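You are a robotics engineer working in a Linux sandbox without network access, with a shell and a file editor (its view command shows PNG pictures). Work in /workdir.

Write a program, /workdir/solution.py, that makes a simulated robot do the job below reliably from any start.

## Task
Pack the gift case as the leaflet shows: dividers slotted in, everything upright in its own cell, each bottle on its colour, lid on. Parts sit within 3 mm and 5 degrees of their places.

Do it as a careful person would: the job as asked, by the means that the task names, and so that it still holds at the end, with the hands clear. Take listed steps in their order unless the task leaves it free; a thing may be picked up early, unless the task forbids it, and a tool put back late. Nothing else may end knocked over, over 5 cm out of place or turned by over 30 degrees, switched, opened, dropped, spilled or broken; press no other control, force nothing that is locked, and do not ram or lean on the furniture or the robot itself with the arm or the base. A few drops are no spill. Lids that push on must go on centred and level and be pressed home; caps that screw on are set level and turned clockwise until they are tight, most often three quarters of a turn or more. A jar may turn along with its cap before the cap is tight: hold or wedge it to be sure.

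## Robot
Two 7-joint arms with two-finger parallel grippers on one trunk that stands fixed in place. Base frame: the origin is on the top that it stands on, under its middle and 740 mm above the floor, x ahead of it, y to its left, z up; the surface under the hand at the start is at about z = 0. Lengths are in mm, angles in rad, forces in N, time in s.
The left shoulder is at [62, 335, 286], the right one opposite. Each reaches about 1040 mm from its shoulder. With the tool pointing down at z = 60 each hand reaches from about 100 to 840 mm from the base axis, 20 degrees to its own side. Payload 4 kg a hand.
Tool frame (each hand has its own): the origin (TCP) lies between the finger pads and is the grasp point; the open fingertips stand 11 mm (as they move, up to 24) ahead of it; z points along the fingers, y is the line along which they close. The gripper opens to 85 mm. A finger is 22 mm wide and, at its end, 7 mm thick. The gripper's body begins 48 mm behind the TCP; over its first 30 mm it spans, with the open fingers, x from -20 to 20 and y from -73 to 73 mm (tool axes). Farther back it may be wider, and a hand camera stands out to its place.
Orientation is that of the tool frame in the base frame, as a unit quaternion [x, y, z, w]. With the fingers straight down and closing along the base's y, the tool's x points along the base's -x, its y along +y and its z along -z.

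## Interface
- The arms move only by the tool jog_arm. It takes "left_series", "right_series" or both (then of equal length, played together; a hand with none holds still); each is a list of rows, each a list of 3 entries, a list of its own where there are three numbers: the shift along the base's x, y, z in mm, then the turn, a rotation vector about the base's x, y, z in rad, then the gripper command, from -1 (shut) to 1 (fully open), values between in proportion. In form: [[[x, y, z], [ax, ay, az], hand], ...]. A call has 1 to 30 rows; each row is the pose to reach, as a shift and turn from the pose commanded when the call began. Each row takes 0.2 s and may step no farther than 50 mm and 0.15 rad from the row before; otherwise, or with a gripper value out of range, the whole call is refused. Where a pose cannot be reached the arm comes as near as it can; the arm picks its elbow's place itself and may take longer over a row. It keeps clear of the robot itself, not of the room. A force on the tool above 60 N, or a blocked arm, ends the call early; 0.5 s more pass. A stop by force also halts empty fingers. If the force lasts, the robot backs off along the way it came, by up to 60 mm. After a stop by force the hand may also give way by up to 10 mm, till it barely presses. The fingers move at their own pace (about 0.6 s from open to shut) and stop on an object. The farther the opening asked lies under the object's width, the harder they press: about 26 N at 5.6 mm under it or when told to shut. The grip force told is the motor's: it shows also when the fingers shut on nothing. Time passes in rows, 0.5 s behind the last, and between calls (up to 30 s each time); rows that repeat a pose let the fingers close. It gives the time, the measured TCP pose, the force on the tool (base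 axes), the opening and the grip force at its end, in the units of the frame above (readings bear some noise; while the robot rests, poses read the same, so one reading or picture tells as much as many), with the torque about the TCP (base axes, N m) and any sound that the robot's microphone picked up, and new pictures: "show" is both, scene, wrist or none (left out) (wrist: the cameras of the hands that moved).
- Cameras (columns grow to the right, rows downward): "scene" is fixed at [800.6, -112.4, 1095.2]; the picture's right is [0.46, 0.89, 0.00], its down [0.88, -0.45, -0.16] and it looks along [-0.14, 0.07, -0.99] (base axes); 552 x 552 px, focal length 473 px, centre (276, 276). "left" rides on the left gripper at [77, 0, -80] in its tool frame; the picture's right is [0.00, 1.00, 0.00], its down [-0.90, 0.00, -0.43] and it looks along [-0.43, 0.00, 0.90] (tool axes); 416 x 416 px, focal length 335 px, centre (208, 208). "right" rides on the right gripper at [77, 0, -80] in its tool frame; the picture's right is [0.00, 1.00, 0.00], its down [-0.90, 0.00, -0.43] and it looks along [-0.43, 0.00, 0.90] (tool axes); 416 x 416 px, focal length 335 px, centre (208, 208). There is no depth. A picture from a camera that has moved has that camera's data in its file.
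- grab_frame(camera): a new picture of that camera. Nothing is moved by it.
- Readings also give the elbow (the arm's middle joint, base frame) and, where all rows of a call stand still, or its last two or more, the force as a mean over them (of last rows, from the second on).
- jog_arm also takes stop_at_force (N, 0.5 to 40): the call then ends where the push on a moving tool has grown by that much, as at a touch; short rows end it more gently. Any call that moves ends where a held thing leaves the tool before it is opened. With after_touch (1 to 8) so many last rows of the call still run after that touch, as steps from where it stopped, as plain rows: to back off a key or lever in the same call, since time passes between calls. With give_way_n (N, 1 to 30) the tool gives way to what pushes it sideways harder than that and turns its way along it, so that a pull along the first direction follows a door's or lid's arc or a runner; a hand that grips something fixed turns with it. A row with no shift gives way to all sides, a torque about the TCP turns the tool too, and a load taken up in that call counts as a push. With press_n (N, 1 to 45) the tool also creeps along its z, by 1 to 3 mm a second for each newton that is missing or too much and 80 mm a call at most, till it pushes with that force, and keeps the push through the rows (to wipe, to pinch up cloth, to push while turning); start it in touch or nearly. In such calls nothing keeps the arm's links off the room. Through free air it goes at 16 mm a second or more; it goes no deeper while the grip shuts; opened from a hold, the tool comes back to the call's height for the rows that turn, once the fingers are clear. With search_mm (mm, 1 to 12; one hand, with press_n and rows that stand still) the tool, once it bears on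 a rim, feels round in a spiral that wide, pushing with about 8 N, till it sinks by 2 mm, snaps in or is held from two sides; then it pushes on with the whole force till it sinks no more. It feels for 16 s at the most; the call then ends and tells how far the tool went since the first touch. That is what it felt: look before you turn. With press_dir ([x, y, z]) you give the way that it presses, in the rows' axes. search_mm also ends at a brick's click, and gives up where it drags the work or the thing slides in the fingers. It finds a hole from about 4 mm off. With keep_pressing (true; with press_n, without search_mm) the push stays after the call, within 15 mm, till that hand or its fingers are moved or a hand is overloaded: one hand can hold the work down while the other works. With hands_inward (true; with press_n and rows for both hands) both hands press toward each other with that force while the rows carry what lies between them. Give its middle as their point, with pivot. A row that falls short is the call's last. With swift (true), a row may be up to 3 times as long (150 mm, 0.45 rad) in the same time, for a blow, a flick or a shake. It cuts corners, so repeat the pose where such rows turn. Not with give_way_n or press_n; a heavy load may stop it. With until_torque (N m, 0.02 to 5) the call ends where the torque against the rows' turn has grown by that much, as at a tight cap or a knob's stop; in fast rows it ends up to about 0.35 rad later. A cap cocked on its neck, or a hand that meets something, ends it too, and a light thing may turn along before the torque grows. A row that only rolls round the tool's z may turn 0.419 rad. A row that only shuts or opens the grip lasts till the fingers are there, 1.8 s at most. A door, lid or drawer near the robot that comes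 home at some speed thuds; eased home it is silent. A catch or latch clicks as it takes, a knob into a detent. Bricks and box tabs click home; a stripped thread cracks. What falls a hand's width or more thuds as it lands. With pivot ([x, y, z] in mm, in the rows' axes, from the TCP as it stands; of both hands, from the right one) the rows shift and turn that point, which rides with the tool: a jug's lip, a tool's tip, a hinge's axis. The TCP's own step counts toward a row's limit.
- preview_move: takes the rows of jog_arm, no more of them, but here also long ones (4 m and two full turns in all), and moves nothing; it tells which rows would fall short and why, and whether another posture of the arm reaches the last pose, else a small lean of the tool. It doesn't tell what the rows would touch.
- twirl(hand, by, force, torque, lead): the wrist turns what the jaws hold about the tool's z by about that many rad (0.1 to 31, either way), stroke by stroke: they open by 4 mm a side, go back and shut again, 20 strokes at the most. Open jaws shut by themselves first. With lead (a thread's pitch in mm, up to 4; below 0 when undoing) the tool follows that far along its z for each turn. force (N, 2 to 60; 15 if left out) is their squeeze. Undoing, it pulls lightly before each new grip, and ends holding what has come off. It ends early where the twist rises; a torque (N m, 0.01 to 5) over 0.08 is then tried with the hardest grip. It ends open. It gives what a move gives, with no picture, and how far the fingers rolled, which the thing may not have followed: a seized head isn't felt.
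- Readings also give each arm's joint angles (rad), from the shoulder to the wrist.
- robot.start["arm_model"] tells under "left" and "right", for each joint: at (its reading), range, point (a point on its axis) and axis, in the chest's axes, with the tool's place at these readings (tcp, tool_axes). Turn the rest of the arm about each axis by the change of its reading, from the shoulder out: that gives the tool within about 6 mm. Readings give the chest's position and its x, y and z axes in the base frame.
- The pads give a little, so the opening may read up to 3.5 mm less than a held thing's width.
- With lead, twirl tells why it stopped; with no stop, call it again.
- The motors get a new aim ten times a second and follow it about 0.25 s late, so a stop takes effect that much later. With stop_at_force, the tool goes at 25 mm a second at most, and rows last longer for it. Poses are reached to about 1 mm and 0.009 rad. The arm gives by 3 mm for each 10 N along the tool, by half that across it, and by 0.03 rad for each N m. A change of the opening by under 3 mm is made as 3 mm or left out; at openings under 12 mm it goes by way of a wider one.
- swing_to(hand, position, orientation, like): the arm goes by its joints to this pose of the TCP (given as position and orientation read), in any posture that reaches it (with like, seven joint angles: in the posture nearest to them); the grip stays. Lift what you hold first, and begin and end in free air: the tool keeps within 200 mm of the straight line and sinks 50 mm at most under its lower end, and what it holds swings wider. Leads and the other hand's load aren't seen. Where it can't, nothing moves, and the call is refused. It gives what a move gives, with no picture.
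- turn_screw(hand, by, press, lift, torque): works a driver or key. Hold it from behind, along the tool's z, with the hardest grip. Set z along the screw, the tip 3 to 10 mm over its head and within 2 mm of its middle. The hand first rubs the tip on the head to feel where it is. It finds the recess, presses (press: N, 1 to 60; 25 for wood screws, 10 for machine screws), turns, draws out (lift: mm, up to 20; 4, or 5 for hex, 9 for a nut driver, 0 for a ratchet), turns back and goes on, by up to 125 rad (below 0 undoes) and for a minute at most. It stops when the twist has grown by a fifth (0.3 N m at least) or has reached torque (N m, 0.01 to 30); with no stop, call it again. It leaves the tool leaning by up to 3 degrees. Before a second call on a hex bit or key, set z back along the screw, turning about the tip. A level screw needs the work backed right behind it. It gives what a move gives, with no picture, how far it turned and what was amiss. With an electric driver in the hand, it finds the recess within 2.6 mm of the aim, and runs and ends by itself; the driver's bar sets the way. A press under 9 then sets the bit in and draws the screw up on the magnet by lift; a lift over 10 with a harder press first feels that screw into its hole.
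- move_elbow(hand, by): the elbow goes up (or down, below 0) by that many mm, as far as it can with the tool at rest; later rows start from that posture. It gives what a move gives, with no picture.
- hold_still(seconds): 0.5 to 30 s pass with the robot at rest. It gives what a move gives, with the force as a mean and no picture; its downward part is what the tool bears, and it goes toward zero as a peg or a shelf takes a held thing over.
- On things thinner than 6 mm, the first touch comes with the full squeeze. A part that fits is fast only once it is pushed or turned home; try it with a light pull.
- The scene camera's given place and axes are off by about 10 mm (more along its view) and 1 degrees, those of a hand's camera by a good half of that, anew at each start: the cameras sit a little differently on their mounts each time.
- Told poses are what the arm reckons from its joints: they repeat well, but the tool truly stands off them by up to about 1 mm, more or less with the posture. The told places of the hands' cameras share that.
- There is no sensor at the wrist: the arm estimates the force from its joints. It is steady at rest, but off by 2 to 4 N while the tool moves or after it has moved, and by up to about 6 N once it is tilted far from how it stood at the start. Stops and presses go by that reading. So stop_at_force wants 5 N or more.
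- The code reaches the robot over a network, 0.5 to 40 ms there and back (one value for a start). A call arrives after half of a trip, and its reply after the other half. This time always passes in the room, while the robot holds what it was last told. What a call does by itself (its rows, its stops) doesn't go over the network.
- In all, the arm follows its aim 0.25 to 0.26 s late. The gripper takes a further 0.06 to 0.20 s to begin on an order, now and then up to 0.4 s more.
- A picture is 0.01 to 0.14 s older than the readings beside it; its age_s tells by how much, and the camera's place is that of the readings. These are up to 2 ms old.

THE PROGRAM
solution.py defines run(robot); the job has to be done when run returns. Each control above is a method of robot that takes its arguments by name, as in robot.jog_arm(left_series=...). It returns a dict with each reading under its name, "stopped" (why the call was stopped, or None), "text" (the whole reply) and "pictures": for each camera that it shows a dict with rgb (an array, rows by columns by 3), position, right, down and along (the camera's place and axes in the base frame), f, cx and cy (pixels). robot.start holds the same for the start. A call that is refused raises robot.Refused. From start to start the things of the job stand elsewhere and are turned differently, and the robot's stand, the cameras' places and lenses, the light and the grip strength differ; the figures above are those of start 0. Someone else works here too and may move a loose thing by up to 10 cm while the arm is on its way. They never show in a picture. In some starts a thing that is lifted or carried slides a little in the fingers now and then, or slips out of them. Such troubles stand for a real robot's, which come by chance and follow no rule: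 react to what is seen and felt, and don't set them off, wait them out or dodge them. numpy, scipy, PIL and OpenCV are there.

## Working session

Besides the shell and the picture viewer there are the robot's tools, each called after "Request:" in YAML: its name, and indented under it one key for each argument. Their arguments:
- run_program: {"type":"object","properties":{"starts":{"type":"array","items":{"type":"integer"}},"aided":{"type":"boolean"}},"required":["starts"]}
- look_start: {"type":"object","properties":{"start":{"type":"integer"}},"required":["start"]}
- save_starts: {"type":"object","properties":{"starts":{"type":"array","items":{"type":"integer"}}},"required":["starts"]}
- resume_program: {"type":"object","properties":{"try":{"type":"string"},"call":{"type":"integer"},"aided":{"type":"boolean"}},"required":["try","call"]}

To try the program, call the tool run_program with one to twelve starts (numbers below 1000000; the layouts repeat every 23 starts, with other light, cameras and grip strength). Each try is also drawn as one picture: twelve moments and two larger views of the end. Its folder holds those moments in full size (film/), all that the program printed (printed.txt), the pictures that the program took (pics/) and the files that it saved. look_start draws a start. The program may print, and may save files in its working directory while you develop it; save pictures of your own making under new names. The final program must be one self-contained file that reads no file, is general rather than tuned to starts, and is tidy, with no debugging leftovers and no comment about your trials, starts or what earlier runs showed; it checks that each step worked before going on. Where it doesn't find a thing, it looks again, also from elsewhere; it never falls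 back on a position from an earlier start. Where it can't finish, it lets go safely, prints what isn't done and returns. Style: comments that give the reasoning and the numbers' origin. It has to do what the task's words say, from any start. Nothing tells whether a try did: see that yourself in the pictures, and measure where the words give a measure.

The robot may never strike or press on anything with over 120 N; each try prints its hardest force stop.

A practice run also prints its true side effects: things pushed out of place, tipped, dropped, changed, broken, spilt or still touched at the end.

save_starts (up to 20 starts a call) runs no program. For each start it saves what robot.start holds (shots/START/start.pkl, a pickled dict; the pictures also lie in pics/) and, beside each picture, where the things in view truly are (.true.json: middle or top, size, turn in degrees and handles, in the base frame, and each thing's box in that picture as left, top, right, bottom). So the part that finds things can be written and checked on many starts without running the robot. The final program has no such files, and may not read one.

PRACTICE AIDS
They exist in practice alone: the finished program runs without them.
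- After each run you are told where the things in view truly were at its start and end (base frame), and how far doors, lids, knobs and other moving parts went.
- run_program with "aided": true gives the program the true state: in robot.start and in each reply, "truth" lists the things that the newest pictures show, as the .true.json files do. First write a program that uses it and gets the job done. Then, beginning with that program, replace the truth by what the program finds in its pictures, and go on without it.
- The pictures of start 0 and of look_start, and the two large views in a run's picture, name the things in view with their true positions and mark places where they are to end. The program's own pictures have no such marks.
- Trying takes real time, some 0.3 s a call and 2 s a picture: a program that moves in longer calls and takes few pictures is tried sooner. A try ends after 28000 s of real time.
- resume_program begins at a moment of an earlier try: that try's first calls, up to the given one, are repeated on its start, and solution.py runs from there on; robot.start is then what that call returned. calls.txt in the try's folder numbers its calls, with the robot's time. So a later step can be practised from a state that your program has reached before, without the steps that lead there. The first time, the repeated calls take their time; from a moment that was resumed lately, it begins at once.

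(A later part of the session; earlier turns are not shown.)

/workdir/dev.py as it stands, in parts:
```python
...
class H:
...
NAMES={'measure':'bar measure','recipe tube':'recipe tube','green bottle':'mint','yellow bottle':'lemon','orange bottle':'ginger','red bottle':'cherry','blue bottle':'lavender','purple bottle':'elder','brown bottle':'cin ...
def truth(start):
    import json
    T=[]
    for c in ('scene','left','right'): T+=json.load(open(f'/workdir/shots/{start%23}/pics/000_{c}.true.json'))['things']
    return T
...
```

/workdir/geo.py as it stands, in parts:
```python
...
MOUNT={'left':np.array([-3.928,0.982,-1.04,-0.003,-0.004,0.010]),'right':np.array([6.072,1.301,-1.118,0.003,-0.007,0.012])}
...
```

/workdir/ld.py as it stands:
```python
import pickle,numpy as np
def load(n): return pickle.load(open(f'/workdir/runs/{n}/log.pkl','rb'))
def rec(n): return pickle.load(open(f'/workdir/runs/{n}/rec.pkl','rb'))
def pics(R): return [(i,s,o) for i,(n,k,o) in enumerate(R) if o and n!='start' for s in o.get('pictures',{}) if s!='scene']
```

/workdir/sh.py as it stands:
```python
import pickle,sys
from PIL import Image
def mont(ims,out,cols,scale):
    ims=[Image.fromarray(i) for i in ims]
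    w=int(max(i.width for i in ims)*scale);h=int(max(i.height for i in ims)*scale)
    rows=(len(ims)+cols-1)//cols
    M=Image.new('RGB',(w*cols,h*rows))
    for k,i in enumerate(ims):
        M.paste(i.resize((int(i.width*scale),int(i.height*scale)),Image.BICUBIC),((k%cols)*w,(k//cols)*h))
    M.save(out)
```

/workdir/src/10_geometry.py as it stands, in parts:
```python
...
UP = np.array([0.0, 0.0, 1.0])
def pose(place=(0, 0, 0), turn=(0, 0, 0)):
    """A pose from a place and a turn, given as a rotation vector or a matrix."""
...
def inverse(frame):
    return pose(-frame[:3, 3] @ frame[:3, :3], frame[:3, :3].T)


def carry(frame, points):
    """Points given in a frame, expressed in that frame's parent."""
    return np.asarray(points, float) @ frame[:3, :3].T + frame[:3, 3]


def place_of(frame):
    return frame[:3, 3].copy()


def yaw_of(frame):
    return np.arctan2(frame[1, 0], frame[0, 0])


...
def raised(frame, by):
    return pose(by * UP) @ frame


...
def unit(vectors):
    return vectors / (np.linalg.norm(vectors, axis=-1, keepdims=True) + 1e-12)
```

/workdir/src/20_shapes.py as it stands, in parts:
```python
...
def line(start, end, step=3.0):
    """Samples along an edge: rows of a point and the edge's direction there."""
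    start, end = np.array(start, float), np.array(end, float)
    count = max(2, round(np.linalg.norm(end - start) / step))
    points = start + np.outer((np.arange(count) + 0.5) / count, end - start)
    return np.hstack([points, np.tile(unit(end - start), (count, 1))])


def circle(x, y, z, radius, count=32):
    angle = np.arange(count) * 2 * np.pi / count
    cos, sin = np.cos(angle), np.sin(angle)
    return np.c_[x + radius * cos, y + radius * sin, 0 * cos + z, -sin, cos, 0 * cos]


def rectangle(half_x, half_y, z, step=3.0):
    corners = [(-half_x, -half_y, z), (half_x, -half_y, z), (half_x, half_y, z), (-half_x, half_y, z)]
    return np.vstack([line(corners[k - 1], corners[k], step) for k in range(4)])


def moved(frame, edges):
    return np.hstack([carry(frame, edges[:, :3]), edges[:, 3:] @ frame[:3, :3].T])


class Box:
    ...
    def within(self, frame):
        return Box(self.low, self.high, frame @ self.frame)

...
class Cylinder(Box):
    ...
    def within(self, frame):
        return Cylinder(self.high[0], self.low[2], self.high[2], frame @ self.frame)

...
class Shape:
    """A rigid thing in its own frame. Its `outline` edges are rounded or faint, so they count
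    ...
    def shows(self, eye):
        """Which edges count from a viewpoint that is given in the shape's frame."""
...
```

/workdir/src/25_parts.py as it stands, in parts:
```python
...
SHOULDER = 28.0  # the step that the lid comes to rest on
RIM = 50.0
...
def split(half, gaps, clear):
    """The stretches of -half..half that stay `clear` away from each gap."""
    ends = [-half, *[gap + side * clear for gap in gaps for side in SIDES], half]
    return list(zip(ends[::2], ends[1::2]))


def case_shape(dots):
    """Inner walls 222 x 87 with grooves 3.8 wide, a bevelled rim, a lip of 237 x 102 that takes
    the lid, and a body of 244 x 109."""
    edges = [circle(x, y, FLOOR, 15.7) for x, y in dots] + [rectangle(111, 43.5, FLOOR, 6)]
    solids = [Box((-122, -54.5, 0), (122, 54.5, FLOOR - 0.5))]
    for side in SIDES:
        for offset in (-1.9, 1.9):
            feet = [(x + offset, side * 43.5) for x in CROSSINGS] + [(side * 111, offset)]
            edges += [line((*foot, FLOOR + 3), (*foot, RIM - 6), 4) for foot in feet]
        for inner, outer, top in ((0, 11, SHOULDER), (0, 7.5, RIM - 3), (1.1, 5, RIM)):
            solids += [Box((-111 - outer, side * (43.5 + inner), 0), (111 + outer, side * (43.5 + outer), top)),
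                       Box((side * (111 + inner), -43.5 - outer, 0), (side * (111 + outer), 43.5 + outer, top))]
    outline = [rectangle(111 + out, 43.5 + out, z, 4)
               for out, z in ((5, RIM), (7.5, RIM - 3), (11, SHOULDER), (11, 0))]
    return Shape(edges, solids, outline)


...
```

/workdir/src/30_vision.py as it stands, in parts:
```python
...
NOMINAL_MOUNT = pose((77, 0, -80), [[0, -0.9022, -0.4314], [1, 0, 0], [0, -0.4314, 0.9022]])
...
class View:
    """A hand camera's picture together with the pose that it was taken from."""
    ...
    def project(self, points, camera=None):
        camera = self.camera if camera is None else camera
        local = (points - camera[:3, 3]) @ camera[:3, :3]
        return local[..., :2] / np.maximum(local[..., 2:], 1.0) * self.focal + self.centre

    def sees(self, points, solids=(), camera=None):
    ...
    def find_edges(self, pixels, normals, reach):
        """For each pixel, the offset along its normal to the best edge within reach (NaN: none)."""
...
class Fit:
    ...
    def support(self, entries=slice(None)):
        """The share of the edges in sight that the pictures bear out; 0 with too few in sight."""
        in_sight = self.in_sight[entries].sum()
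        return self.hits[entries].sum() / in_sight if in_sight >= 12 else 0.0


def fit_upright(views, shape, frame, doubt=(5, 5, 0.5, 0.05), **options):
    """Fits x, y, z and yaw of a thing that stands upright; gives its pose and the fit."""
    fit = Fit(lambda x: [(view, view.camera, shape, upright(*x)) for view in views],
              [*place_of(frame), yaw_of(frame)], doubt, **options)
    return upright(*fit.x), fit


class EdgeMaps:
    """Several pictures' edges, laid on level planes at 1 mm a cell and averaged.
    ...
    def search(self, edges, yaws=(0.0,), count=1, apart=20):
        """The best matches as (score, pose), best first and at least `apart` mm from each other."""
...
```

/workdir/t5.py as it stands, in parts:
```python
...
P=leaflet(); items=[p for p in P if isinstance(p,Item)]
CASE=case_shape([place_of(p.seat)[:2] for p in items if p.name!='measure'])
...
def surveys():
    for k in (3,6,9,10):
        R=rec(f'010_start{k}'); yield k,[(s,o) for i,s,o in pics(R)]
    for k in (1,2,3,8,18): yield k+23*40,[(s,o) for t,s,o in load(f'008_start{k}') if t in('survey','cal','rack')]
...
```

View /workdir/v/a.png

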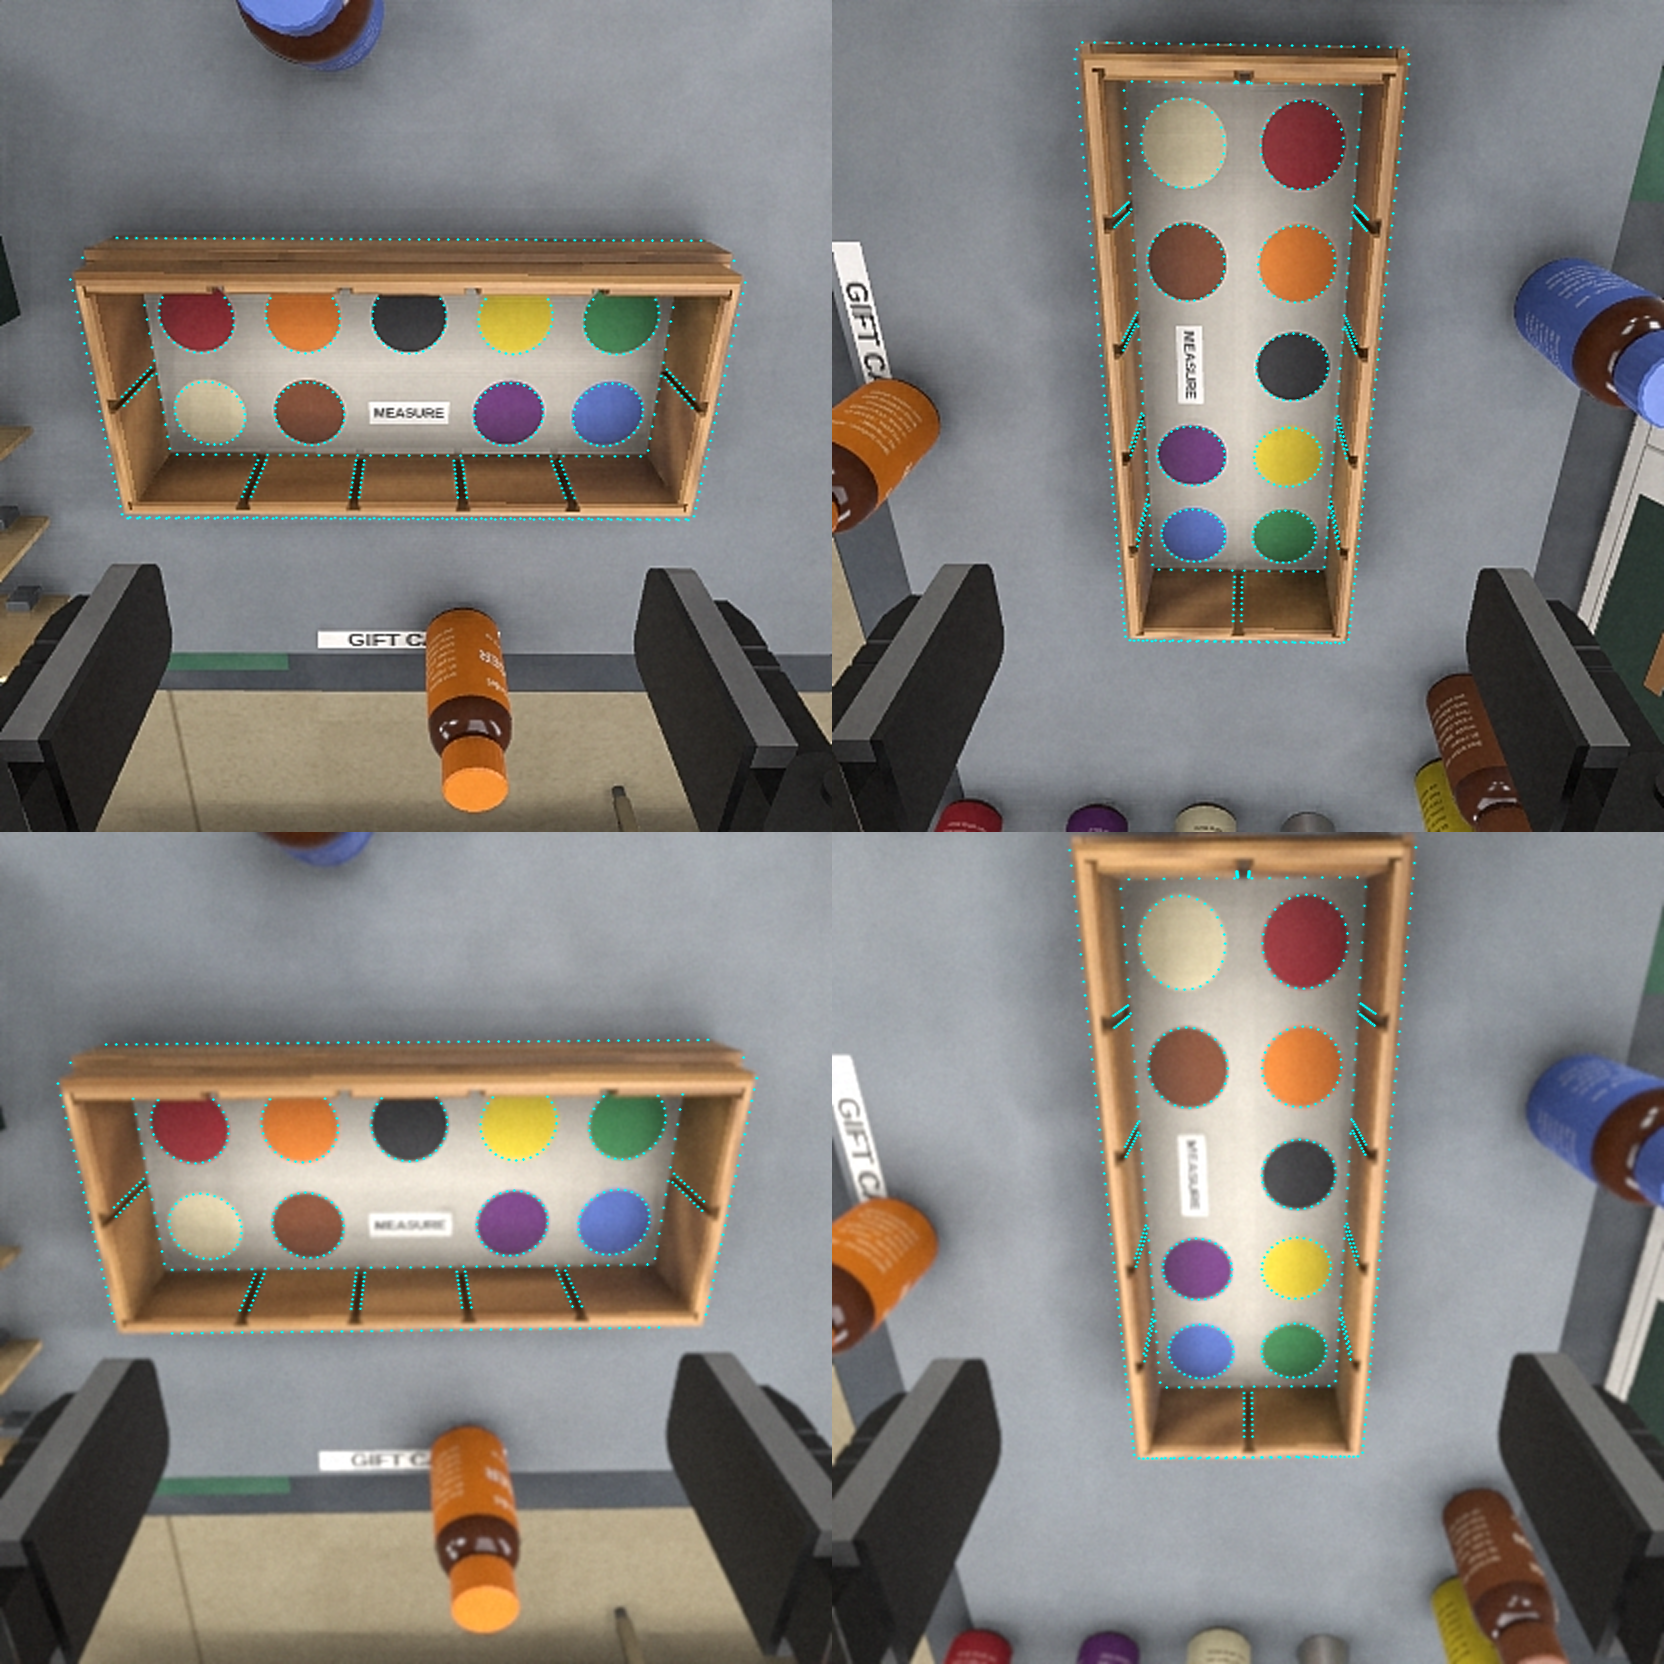

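```bash
cd /workdir && cat > t6.py <<'E'
from t5 import *
cal=pickle.load(open('cal3.pkl','rb'))
D0=Shape([CASE.edges[:9*32]],CASE.solids)
VS=[]
for k,D in list(surveys())[:4]:
    hs={s:H(s) for s in ('left','right')}
    for s in hs: hs[s].mount=cal[k,s]
    for s,o in D:
        v=View(hs[s],o); F,fit=fit_upright([v],D0,cal[k,'case'],(1,1,1,.005),reaches=(2,1.5))
        if fit.in_sight[0]>200: VS.append((v,F))
print(len(VS))
def test(name,edges,outline,dirs):
    sh=Shape([edges],CASE.solids) if not outline else Shape([np.zeros((0,6))],CASE.solids,[edges])
    A=[];B=[]
    for v,F in VS:
        E=moved(F,edges); ok=sh.shows(carry(inverse(F),place_of(v.camera)))&v.sees(E[:,:3],[s.within(F) for s in CASE.solids])
        if not ok.any(): continue
        E=E[ok]; px=v.project(E[:,:3]); n=unit((v.project(E[:,:3]+E[:,3:])-px)[:,::-1]*(1,-1)); d=v.find_edges(px,n,2.5)
        J=np.array([((v.project(E[:,:3]+dd(edges[ok])@F[:3,:3].T)-px)*n).sum(1) for dd in dirs]).T
        g=~np.isnan(d); A.append(J[g]); B.append(d[g])
    A=np.vstack(A);B=np.concatenate(B); w=np.ones(len(B))
    for _ in range(8):
        x=np.linalg.solve((A.T*w)@A+np.eye(A.shape[1])*3,(A.T*w)@B); r=B-A@x; w=1/(1+(r/.4)**2)
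    print(name,len(B),x,'mad',np.median(abs(r)).round(2),'before',np.median(abs(B)).round(2))
out=lambda e:np.c_[e[:,4],-e[:,3],0*e[:,0]]; up=lambda e:np.tile(UP,(len(e),1))
test('floor',rectangle(111,43.5,6),0,[out])
for o,z in ((5,50),(7.5,47),(11,28),(11,0)): test(f'out {o} {z}',rectangle(111+o,43.5+o,z),1,[out,up])
test('rimtop',rectangle(116,48.5,50),0,[out,up]); test('rimin',rectangle(112.1,44.6,50),0,[out,up]); test('rimin2',rectangle(111,43.5,47.5),0,[out,up])
G=np.vstack([line((x+o,s*43.5,9),(x+o,s*43.5,44)) for x in CROSSINGS for s in SIDES for o in (-1.9,1.9)])
test('groove',G,0,[lambda e:np.c_[np.sign(e[:,0]%45-22.5),0*e[:,:2]],lambda e:np.c_[0*e[:,0],np.sign(e[:,1]),0*e[:,0]],lambda e:np.c_[1+0*e[:,0],0*e[:,:2]],lambda e:np.c_[e[:,0]/67.5,0*e[:,:2]]])
E
python t6.py
cat > t7.py <<'E'
from t5 import *
cal=pickle.load(open('cal3.pkl','rb')); rows=[]
for k,D in surveys():
    hs={s:H(s) for s in ('left','right')}
    for s in hs: hs[s].mount=cal[k,s]
    V=[View(hs[s],o) for s,o in D]; T=[t for s,o in D for t in o['truth']]
    t0=time.time(); m=EdgeMaps(V,(280,-560),(760,640))
    tr={p.name:np.array([t for t in T if NAMES[p.name] in t['name']][0]['centre']) for p in items}
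    c=m.search(np.vstack([circle(0,0,z,14,64) for z in (102,98,94)]),count=14,apart=28); t1=time.time()
    line_=[]
    for s,F in c:
        n=min(tr,key=lambda n:np.linalg.norm(tr[n][:2]-F[:2,3])); d=np.linalg.norm(tr[n][:2]-F[:2,3])
        G,fit=fit_upright(V,items[-1].shape,raised(F,5),(3,3,5,1e-4),reaches=(4,3,2,1.5))
        line_.append(f"{n[:4] if d<6 else '--'} {s:.2f}/{fit.support():.2f} z{G[2,3]+94:.1f} e{np.linalg.norm(tr[n][:2]-G[:2,3]):.1f}")
    print(k,round(t1-t0,1),round(time.time()-t1,1),' | '.join(line_))
    sh=P[1].shape
    for half,cnt in ((113.5,2),(46,8)):
        t0=time.time()
        c=m.search(np.vstack([line((-half,y,64),(half,y,64),2) for y in (-1.5,1.5)]),np.pi/2+np.arange(-.1,.11,.02),count=cnt,apart=45)
        print('   ',half,[(round(float(s),2),*place_of(F)[:2].astype(int).tolist()) for s,F in c],round(time.time()-t0,1))
    c=m.search(np.vstack([rectangle(122,54.5,86),rectangle(35,7,102,1)]),np.pi/2+np.arange(-.5,.51,.02),count=2,apart=45)
    print('    lid',[(round(float(s),2),*place_of(F)[:2].astype(int).tolist(),round(np.degrees(yaw_of(F)))) for s,F in c],[(t['centre'],t['yaw']) for t in T if 'lid' in t['name']][0],[t['centre'] for t in T if 'long' in t['name']][0])
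E
python t7.py
```

```text
52
floor 7375 [-0.05] mad 0.14 before 0.15
out 5 50 1375 [-0.08 -0.23] mad 0.22 before 0.28
out 7.5 47 6799 [-1.84  1.77] mad 0.28 before 1.06
out 11 28 970 [-0.18 -0.63] mad 0.39 before 0.47
out 11 0 3040 [-0.2  -1.18] mad 0.27 before 0.25
rimtop 10513 [ 0.14 -0.32] mad 0.22 before 0.25
rimin 10213 [-0.15 -0.25] mad 0.29 before 0.41
rimin2 10005 [ 0.21 -0.13] mad 0.54 before 0.53
groove 6610 [-0.03 -0.08 -0.02 -0.1 ] mad 0.24 before 0.25
3 4.9 0.8 yell 0.73/0.99 z101.8 e0.2 | crea 0.72/0.99 z101.3 e0.3 | reci 0.70/0.99 z97.6 e0.0 | meas 0.64/0.91 z94.9 e0.5 | gree 0.64/0.67 z100.9 e1.0 | purp 0.61/0.80 z101.3 e0.2 | red  0.60/0.77 z100.6 e1.4 | oran 0.59/0.90 z101.7 e0.2 | blue 0.53/0.82 z101.9 e0.2 | brow 0.52/0.73 z102.1 e0.3 | -- 0.24/0.63 z99.8 e179.9 | -- 0.24/0.47 z101.9 e184.1 | -- 0.18/0.28 z97.8 e434.5 | -- 0.18/0.25 z102.4 e98.0
    113.5 [(0.6, 478, 20), (0.6, 572, 21)] 6.8
    46 [(0.64, 571, 52), (0.64, 610, -204), (0.63, 478, 83), (0.61, 560, -240), (0.61, 610, -335), (0.61, 572, 7), (0.6, 560, -285), (0.6, 478, 8)] 0.5
    lid [(0.6, 450, -270, 90), (0.26, 558, -282, 90)] ([450.0, -270.0, 56.0], 90.0) [560.0, -270.0, 36.0]
6 4.8 0.8 yell 0.75/0.99 z101.4 e0.1 | crea 0.72/0.99 z101.8 e0.2 | reci 0.71/1.00 z97.4 e0.2 | meas 0.69/0.76 z94.8 e0.5 | blue 0.67/0.87 z101.4 e0.8 | oran 0.62/0.80 z101.1 e0.5 | red  0.59/0.80 z101.0 e1.0 | gree 0.58/0.77 z101.7 e0.8 | brow 0.51/0.73 z101.2 e0.6 | purp 0.51/0.74 z100.3 e1.6 | -- 0.29/0.46 z100.0 e443.9 | -- 0.22/0.35 z98.1 e267.5 | -- 0.20/0.27 z98.5 e422.7 | -- 0.19/0.41 z97.2 e161.5
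    113.5 [(0.74, 560, -369), (0.7, 660, -367)] 6.4
    46 [(0.87, 609, -305), (0.87, 660, -305), (0.86, 660, -435), (0.84, 610, -435), (0.77, 560, -298), (0.74, 560, -437), (0.73, 571, -47), (0.72, 560, -343)] 0.5
    lid [(0.61, 449, -370, 90), (0.32, 558, -364, 90)] ([450.0, -370.0, 56.0], 90.0) [560.0, -370.0, 36.0]
9 4.9 0.8 yell 0.71/0.99 z100.6 e0.5 | crea 0.69/0.98 z100.7 e0.4 | reci 0.67/1.00 z96.4 e0.6 | red  0.65/0.67 z99.9 e1.4 | gree 0.63/0.84 z99.9 e1.0 | meas 0.62/0.97 z93.3 e0.6 | blue 0.58/0.94 z100.7 e0.4 | purp 0.57/0.66 z102.0 e1.1 | oran 0.57/0.88 z101.0 e0.4 | brow 0.52/0.66 z101.6 e1.4 | -- 0.23/0.55 z96.8 e223.0 | -- 0.22/0.33 z100.0 e481.1 | -- 0.21/0.33 z100.4 e157.7 | -- 0.21/0.36 z95.6 e34.9
    113.5 [(0.72, 510, -319), (0.69, 522, -30)] 6.4
    46 [(0.84, 561, -255), (0.83, 610, -385), (0.82, 610, -255), (0.82, 561, -385), (0.74, 510, -249), (0.72, 522, 5), (0.71, 510, -294), (0.71, 522, -40)] 0.5
    lid [(0.6, 400, -320, 90), (0.28, 509, -324, 90)] ([400.0, -320.0, 56.0], 90.0) [510.0, -320.0, 36.0]
10 4.7 0.8 crea 0.71/0.99 z101.3 e1.3 | yell 0.70/0.98 z101.5 e0.8 | reci 0.70/0.97 z97.4 e1.0 | red  0.69/0.74 z101.3 e1.0 | meas 0.64/0.83 z95.5 e1.6 | blue 0.62/0.83 z100.6 e1.3 | gree 0.61/0.81 z100.4 e0.6 | purp 0.59/0.72 z98.3 e0.7 | oran 0.59/0.85 z101.2 e0.8 | brow 0.50/0.71 z101.4 e1.2 | -- 0.26/0.53 z98.9 e482.0 | -- 0.20/0.31 z98.5 e26.5 | -- 0.20/0.25 z98.8 e260.8 | -- 0.20/0.39 z95.4 e35.4
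    113.5 [(0.71, 560, -368), (0.7, 571, -79)] 6.4
    46 [(0.83, 610, -305), (0.81, 610, -435), (0.81, 660, -435), (0.81, 660, -305), (0.75, 571, -48), (0.73, 560, -298), (0.72, 478, -16), (0.72, 571, -93)] 0.5
    lid [(0.61, 450, -370, 90), (0.28, 558, -364, 90)] ([450.0, -370.0, 56.0], 90.0) [560.0, -370.0, 36.0]
921 3.3 0.5 yell 0.64/0.69 z98.1 e2.7 | crea 0.58/0.61 z100.2 e1.9 | meas 0.57/1.00 z105.6 e6.8 | reci 0.56/0.70 z96.1 e2.1 | red  0.53/0.87 z95.3 e3.3 | blue 0.52/0.74 z100.8 e3.0 | brow 0.44/0.59 z100.5 e1.4 | gree 0.44/0.79 z99.3 e3.4 | oran 0.42/0.92 z100.7 e2.0 | purp 0.40/0.96 z96.0 e4.5 | -- 0.29/0.60 z99.2 e56.9 | -- 0.26/0.62 z100.5 e39.4 | -- 0.25/0.52 z99.9 e318.0 | -- 0.25/0.50 z97.8 e200.4
    113.5 [(0.7, 560, -269), (0.69, 571, 17)] 4.6
    46 [(0.81, 611, -205), (0.79, 611, -335), (0.78, 661, -335), (0.76, 661, -206), (0.74, 571, 49), (0.72, 560, -198), (0.72, 571, 4), (0.71, 479, 79)] 0.5
    lid [(0.54, 450, -270, 90), (0.24, 604, -304, 90)] ([450.0, -270.0, 56.0], 90.0) [560.0, -270.0, 36.0]
922 3.2 0.5 reci 0.69/1.00 z96.9 e0.3 | yell 0.68/1.00 z102.0 e0.3 | red  0.65/0.74 z98.6 e1.4 | crea 0.57/0.98 z101.3 e0.2 | gree 0.53/0.69 z99.7 e1.3 | blue 0.51/0.82 z99.8 e0.6 | brow 0.49/0.74 z101.7 e0.4 | meas 0.48/0.90 z98.0 e4.4 | oran 0.43/1.00 z96.7 e3.8 | purp 0.40/0.94 z95.7 e3.5 | -- 0.25/0.69 z97.4 e207.9 | -- 0.24/0.29 z98.9 e176.4 | -- 0.24/0.28 z101.5 e386.4 | -- 0.24/0.39 z99.5 e38.3
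    113.5 [(0.68, 571, 20), (0.66, 659, -265)] 4.5
    46 [(0.78, 609, -204), (0.77, 659, -335), (0.75, 659, -205), (0.74, 570, 60), (0.73, 610, -335), (0.72, 570, 15), (0.7, 479, 82), (0.69, 570, -30)] 0.4
    lid [(0.52, 436, -288, 83), (0.26, 322, -64, 90)] ([436.0, -288.0, 56.0], -98.0) [560.0, -270.0, 36.0]
923 3.1 0.5 yell 0.69/0.98 z102.1 e0.2 | meas 0.65/0.83 z96.3 e0.7 | gree 0.63/0.65 z99.3 e0.5 | crea 0.60/0.97 z102.4 e0.2 | reci 0.56/0.97 z98.1 e0.6 | oran 0.55/0.81 z101.1 e0.2 | brow 0.49/0.79 z101.1 e0.5 | blue 0.48/0.78 z101.2 e0.3 | red  0.46/0.96 z96.2 e3.6 | purp 0.40/0.85 z97.0 e3.3 | -- 0.33/0.58 z100.7 e39.7 | -- 0.32/0.59 z102.3 e46.2 | -- 0.25/0.32 z100.3 e46.6 | -- 0.24/0.54 z99.8 e26.6
    113.5 [(0.62, 571, 20), (0.6, 478, 20)] 4.6
    46 [(0.69, 610, -205), (0.67, 571, 40), (0.64, 570, 85), (0.64, 571, -10), (0.63, 661, -204), (0.63, 610, -335), (0.63, 479, 82), (0.62, 660, -335)] 0.5
    lid [(0.56, 450, -270, 90), (0.22, 450, -315, 90)] ([450.0, -270.0, 56.0], 90.0) [560.0, -270.0, 36.0]
928 3.3 0.5 yell 0.72/0.96 z100.5 e0.4 | crea 0.65/0.99 z100.6 e0.4 | reci 0.65/1.00 z97.1 e0.3 | meas 0.57/1.00 z105.1 e6.0 | red  0.56/0.95 z100.7 e0.4 | gree 0.50/0.88 z99.6 e1.5 | blue 0.50/0.83 z100.9 e0.6 | oran 0.49/0.87 z100.2 e0.4 | brow 0.48/0.74 z99.4 e0.4 | purp 0.46/0.96 z100.3 e0.8 | -- 0.24/0.46 z98.6 e164.8 | -- 0.24/0.50 z98.7 e180.4 | -- 0.24/0.33 z98.6 e141.3 | -- 0.23/0.34 z101.0 e309.1
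    113.5 [(0.7, 571, 20), (0.68, 560, -267)] 4.6
    46 [(0.8, 610, -204), (0.8, 660, -204), (0.77, 610, -334), (0.76, 660, -334), (0.76, 571, 52), (0.73, 571, 7), (0.71, 479, 83), (0.7, 571, -38)] 0.5
    lid [(0.6, 480, -253, 96), (0.28, 324, -129, 90)] ([480.0, -254.0, 56.0], -84.0) [560.0, -270.0, 36.0]
938 3.4 0.5 yell 0.72/1.00 z102.3 e0.5 | crea 0.71/0.94 z101.8 e0.6 | reci 0.66/1.00 z97.0 e0.3 | red  0.59/0.82 z101.1 e0.3 | blue 0.59/0.82 z101.2 e0.6 | meas 0.57/0.97 z95.2 e1.6 | oran 0.56/1.00 z100.8 e0.6 | gree 0.47/1.00 z99.0 e0.9 | purp 0.44/0.80 z99.5 e1.4 | brow 0.43/0.67 z101.0 e1.2 | -- 0.31/0.43 z100.8 e48.6 | -- 0.20/0.29 z98.8 e37.2 | -- 0.20/0.37 z98.2 e28.2 | -- 0.19/0.44 z97.9 e36.4
    113.5 [(0.72, 521, 121), (0.68, 509, -168)] 4.8
    46 [(0.8, 559, -105), (0.77, 559, -235), (0.77, 609, -235), (0.77, 609, -105), (0.76, 521, 176), (0.75, 521, 131), (0.73, 429, 179), (0.73, 521, 81)] 0.5
    lid [(0.56, 399, -170, 90), (0.26, 554, -104, 91)] ([400.0, -170.0, 56.0], 90.0) [510.0, -170.0, 36.0]
```

```bash
cd /workdir && cat > t8.py <<'E'
exec(open('t6.py').read().split("def test")[0])
# silhouette of the wall: support function by view angle
rows=[]
for v,F in VS:
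    cam=inverse(F)@v.camera; eye=place_of(cam)
    for ax,half,ts in ((1,43.5,np.arange(-100,101,10.)),(0,111,np.arange(-35,36,10.))):
        for sg in SIDES:
            n=np.zeros(3); n[ax]=sg; t=np.zeros(3); t[1-ax]=1
            us=np.arange(3,22,.1); prof=[]
            for tt in ts:
                Pn=(half+us)[:,None]*n+tt*t+50*UP
                if v.sees(carry(F,Pn[[0,-1]])).all(): prof.append(cv2.remap(v.smooth,v.project(Pn,cam).astype(np.float32)[None],None,cv2.INTER_CUBIC)[0])
            if len(prof)<5: continue
            pr=np.median(prof,0); c=(pr[:,0]-pr[:,2])/pr.sum(1); 
            if c[:10].mean()-c[-10:].mean()<.12: continue
            g=np.linalg.norm(pr[6:]-pr[:-6],axis=1)*(-(c[6:]-c[:-6])>0.25*(-(c[6:]-c[:-6])).max())
            rows.append((np.arctan2(half+5-eye@n,eye[2]-50),us[3:-3][g.argmax()]))
rows=np.array(sorted(rows))
for a in np.arange(-.2,.8,.05):
    m=(rows[:,0]>=a)&(rows[:,0]<a+.05)
    if m.any(): print(round(np.tan(rows[m,0].mean()),2),m.sum(),np.percentile(rows[m,1],[25,50,75]))
E
python t8.py; python - <<'E'
from dev import *
L=load('008_start2'); ims=[]
for t,s,o in L:
    if t in ('measure near','tube near','cherry near','elder near','measure up','tube up','cherry up','vanilla up'): ims.append((t[-2:],cv2.resize(o['pictures'][s]['rgb'][130:370,100:320],None,fx=2,fy=2,interpolation=cv2.INTER_CUBIC)))
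mont([i for t,i in sorted(ims,key=lambda a:a[0])],'v/a.png',4,1)
E
```

```text
52
-0.17 6 [11.23 11.35 14.33]
-0.11 8 [ 7.5   8.1  14.93]
-0.1 3 [ 7.45  7.5  10.85]
-0.04 9 [11.  11.1 11.4]
0.03 2 [6.98 7.05 7.13]
0.09 2 [8.48 8.65 8.83]
0.11 2 [6.93 6.95 6.98]
0.2 3 [5.6  5.7  5.95]
0.21 28 [5.3 5.4 5.6]
0.28 10 [5.1  5.3  5.45]
0.35 12 [5.  5.1 5.3]
0.46 4 [4.83 4.9  5.08]
0.51 30 [4.9 5.  5.1]
0.66 14 [4.53 4.6  4.78]
0.92 2 [4.33 4.35 4.38]
0.97 12 [4.43 4.55 4.75]
```

View /workdir/v/a.png

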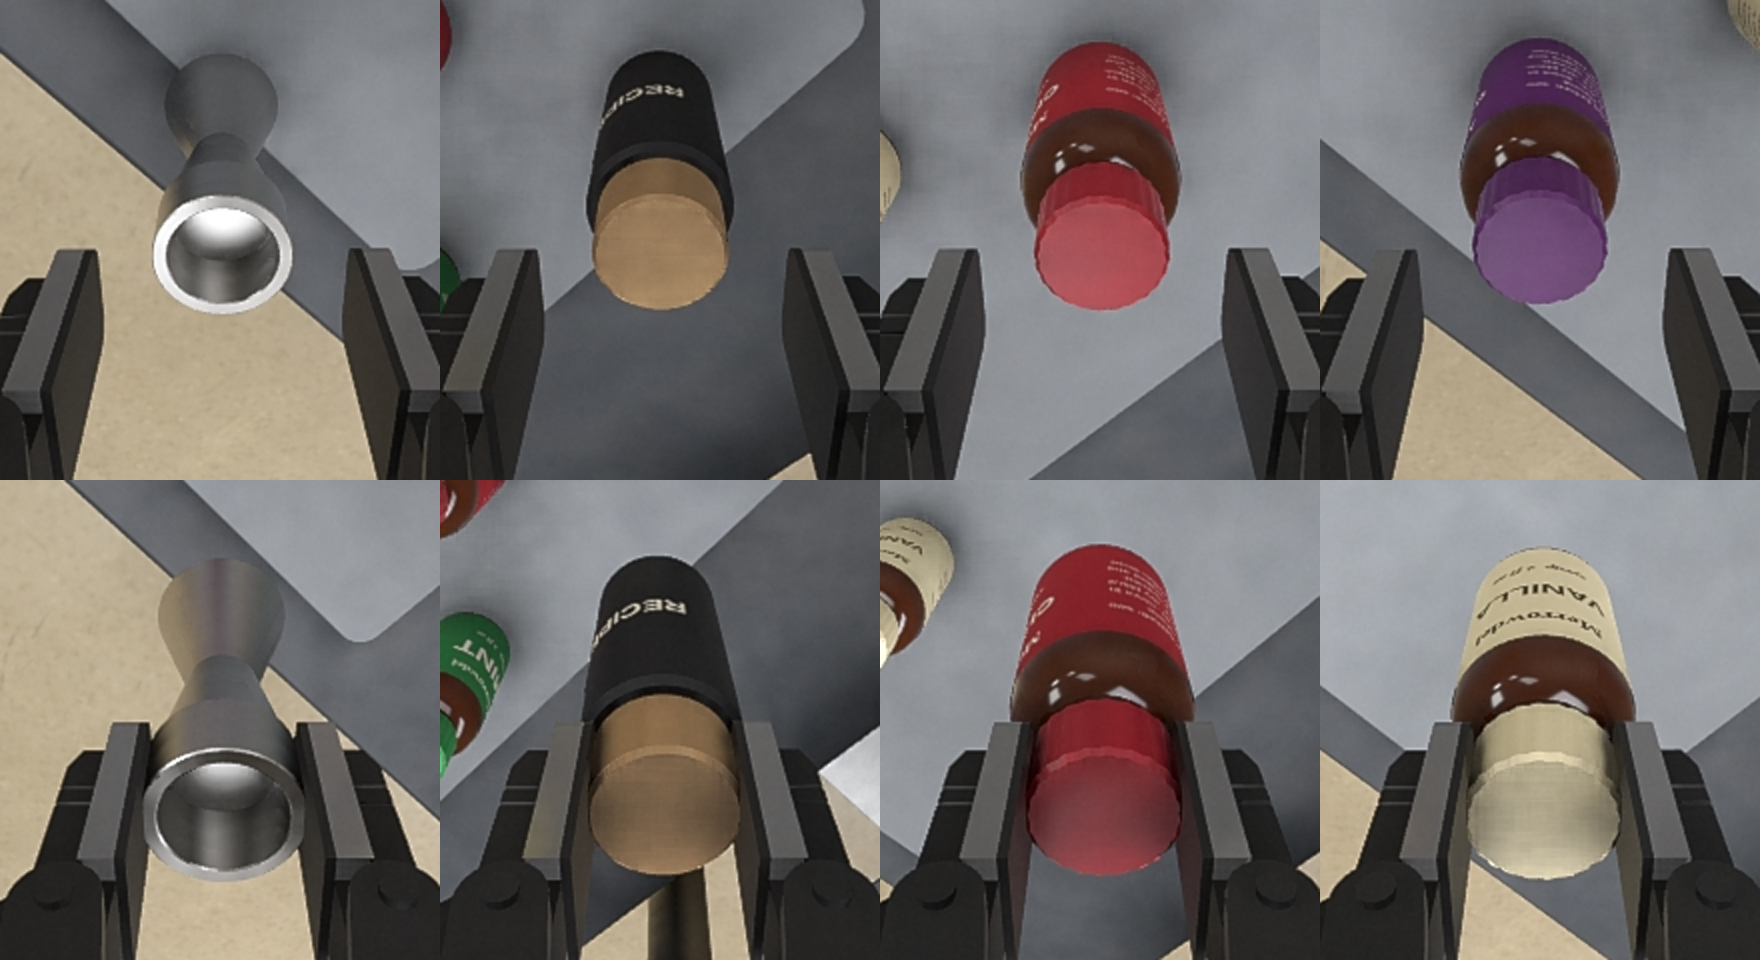

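```bash
cd /workdir && python - <<'E'
s=open('src/25_parts.py').read()
s=s.replace("((0, 11, SHOULDER), (0, 7.5, RIM - 3), (1.1, 5, RIM))","((0, 11, SHOULDER), (0, 7.3, RIM - 9), (0, 5.2, RIM - 3), (1.1, 5.2, RIM - 0.5))")
s=s.replace("((5, RIM), (7.5, RIM - 3), (11, SHOULDER), (11, 0))","((5.2, RIM - 0.5), (7.3, RIM - 9), (10.9, SHOULDER), (10.9, 0))")
open('src/25_parts.py','w').write(s)
E
python - <<'E'
from dev import *
import geo
hs={s:H(s) for s in ('left','right')}
for s in hs: hs[s].mount=NOMINAL_MOUNT@pose(geo.MOUNT[s][:3],geo.MOUNT[s][3:])
S=pickle.load(open('runs/006_start0/shots.pkl','rb')); T=truth(0); ims=[]
for name in ('cherry','vanilla','recipe','bar measure'):
    c=np.array([t for t in T if name in t['name']][0]['centre']); best=[]
    for k,o in S.items():
        for s in o['pictures']:
            if s+'_position' not in o: continue
            v=View(hs[s],o); d=c-place_of(v.camera)
            if v.sees(np.array([c+40*UP,c-40*UP])).all(): best.append((np.linalg.norm(d)*(1+2*abs(d[2])/np.linalg.norm(d)),k,v,d))
    best.sort(key=lambda a:a[0])
    for _,k,v,d in best[:2]:
        print(name,k,d)
        a=unit(np.array([-d[1],d[0],0])); res=7
        u,z=np.meshgrid(np.arange(-25,25,1/res),np.arange(110,-20,-1/res))
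        P=np.r_[c[:2],8]+u[...,None]*a+z[...,None]*UP
        im=cv2.remap(v.rgb,v.project(P).astype(np.float32),None,cv2.INTER_CUBIC).clip(0,255).astype(np.uint8)
        im[::70,::4]=(0,255,255); im[::4,35::70]=(0,255,255)
        ims.append(im)
cv2.imwrite('v/a.png',np.hstack(ims)[...,::-1][:,:,:])
E
```

```text
cherry b0 [178.88   9.84 -75.18]
cherry g2 [ 54.16 329.71 -68.02]
vanilla g2 [ 24.16 414.71 -68.02]
vanilla g1 [  -1.29  383.72 -102.11]
recipe b2 [ 135.38    9.88 -136.41]
recipe b3 [ -32.65  241.1  -165.99]
bar measure b0 [255.88  45.84 -79.18]
bar measure b2 [ 162.38  -98.12 -138.41]
```

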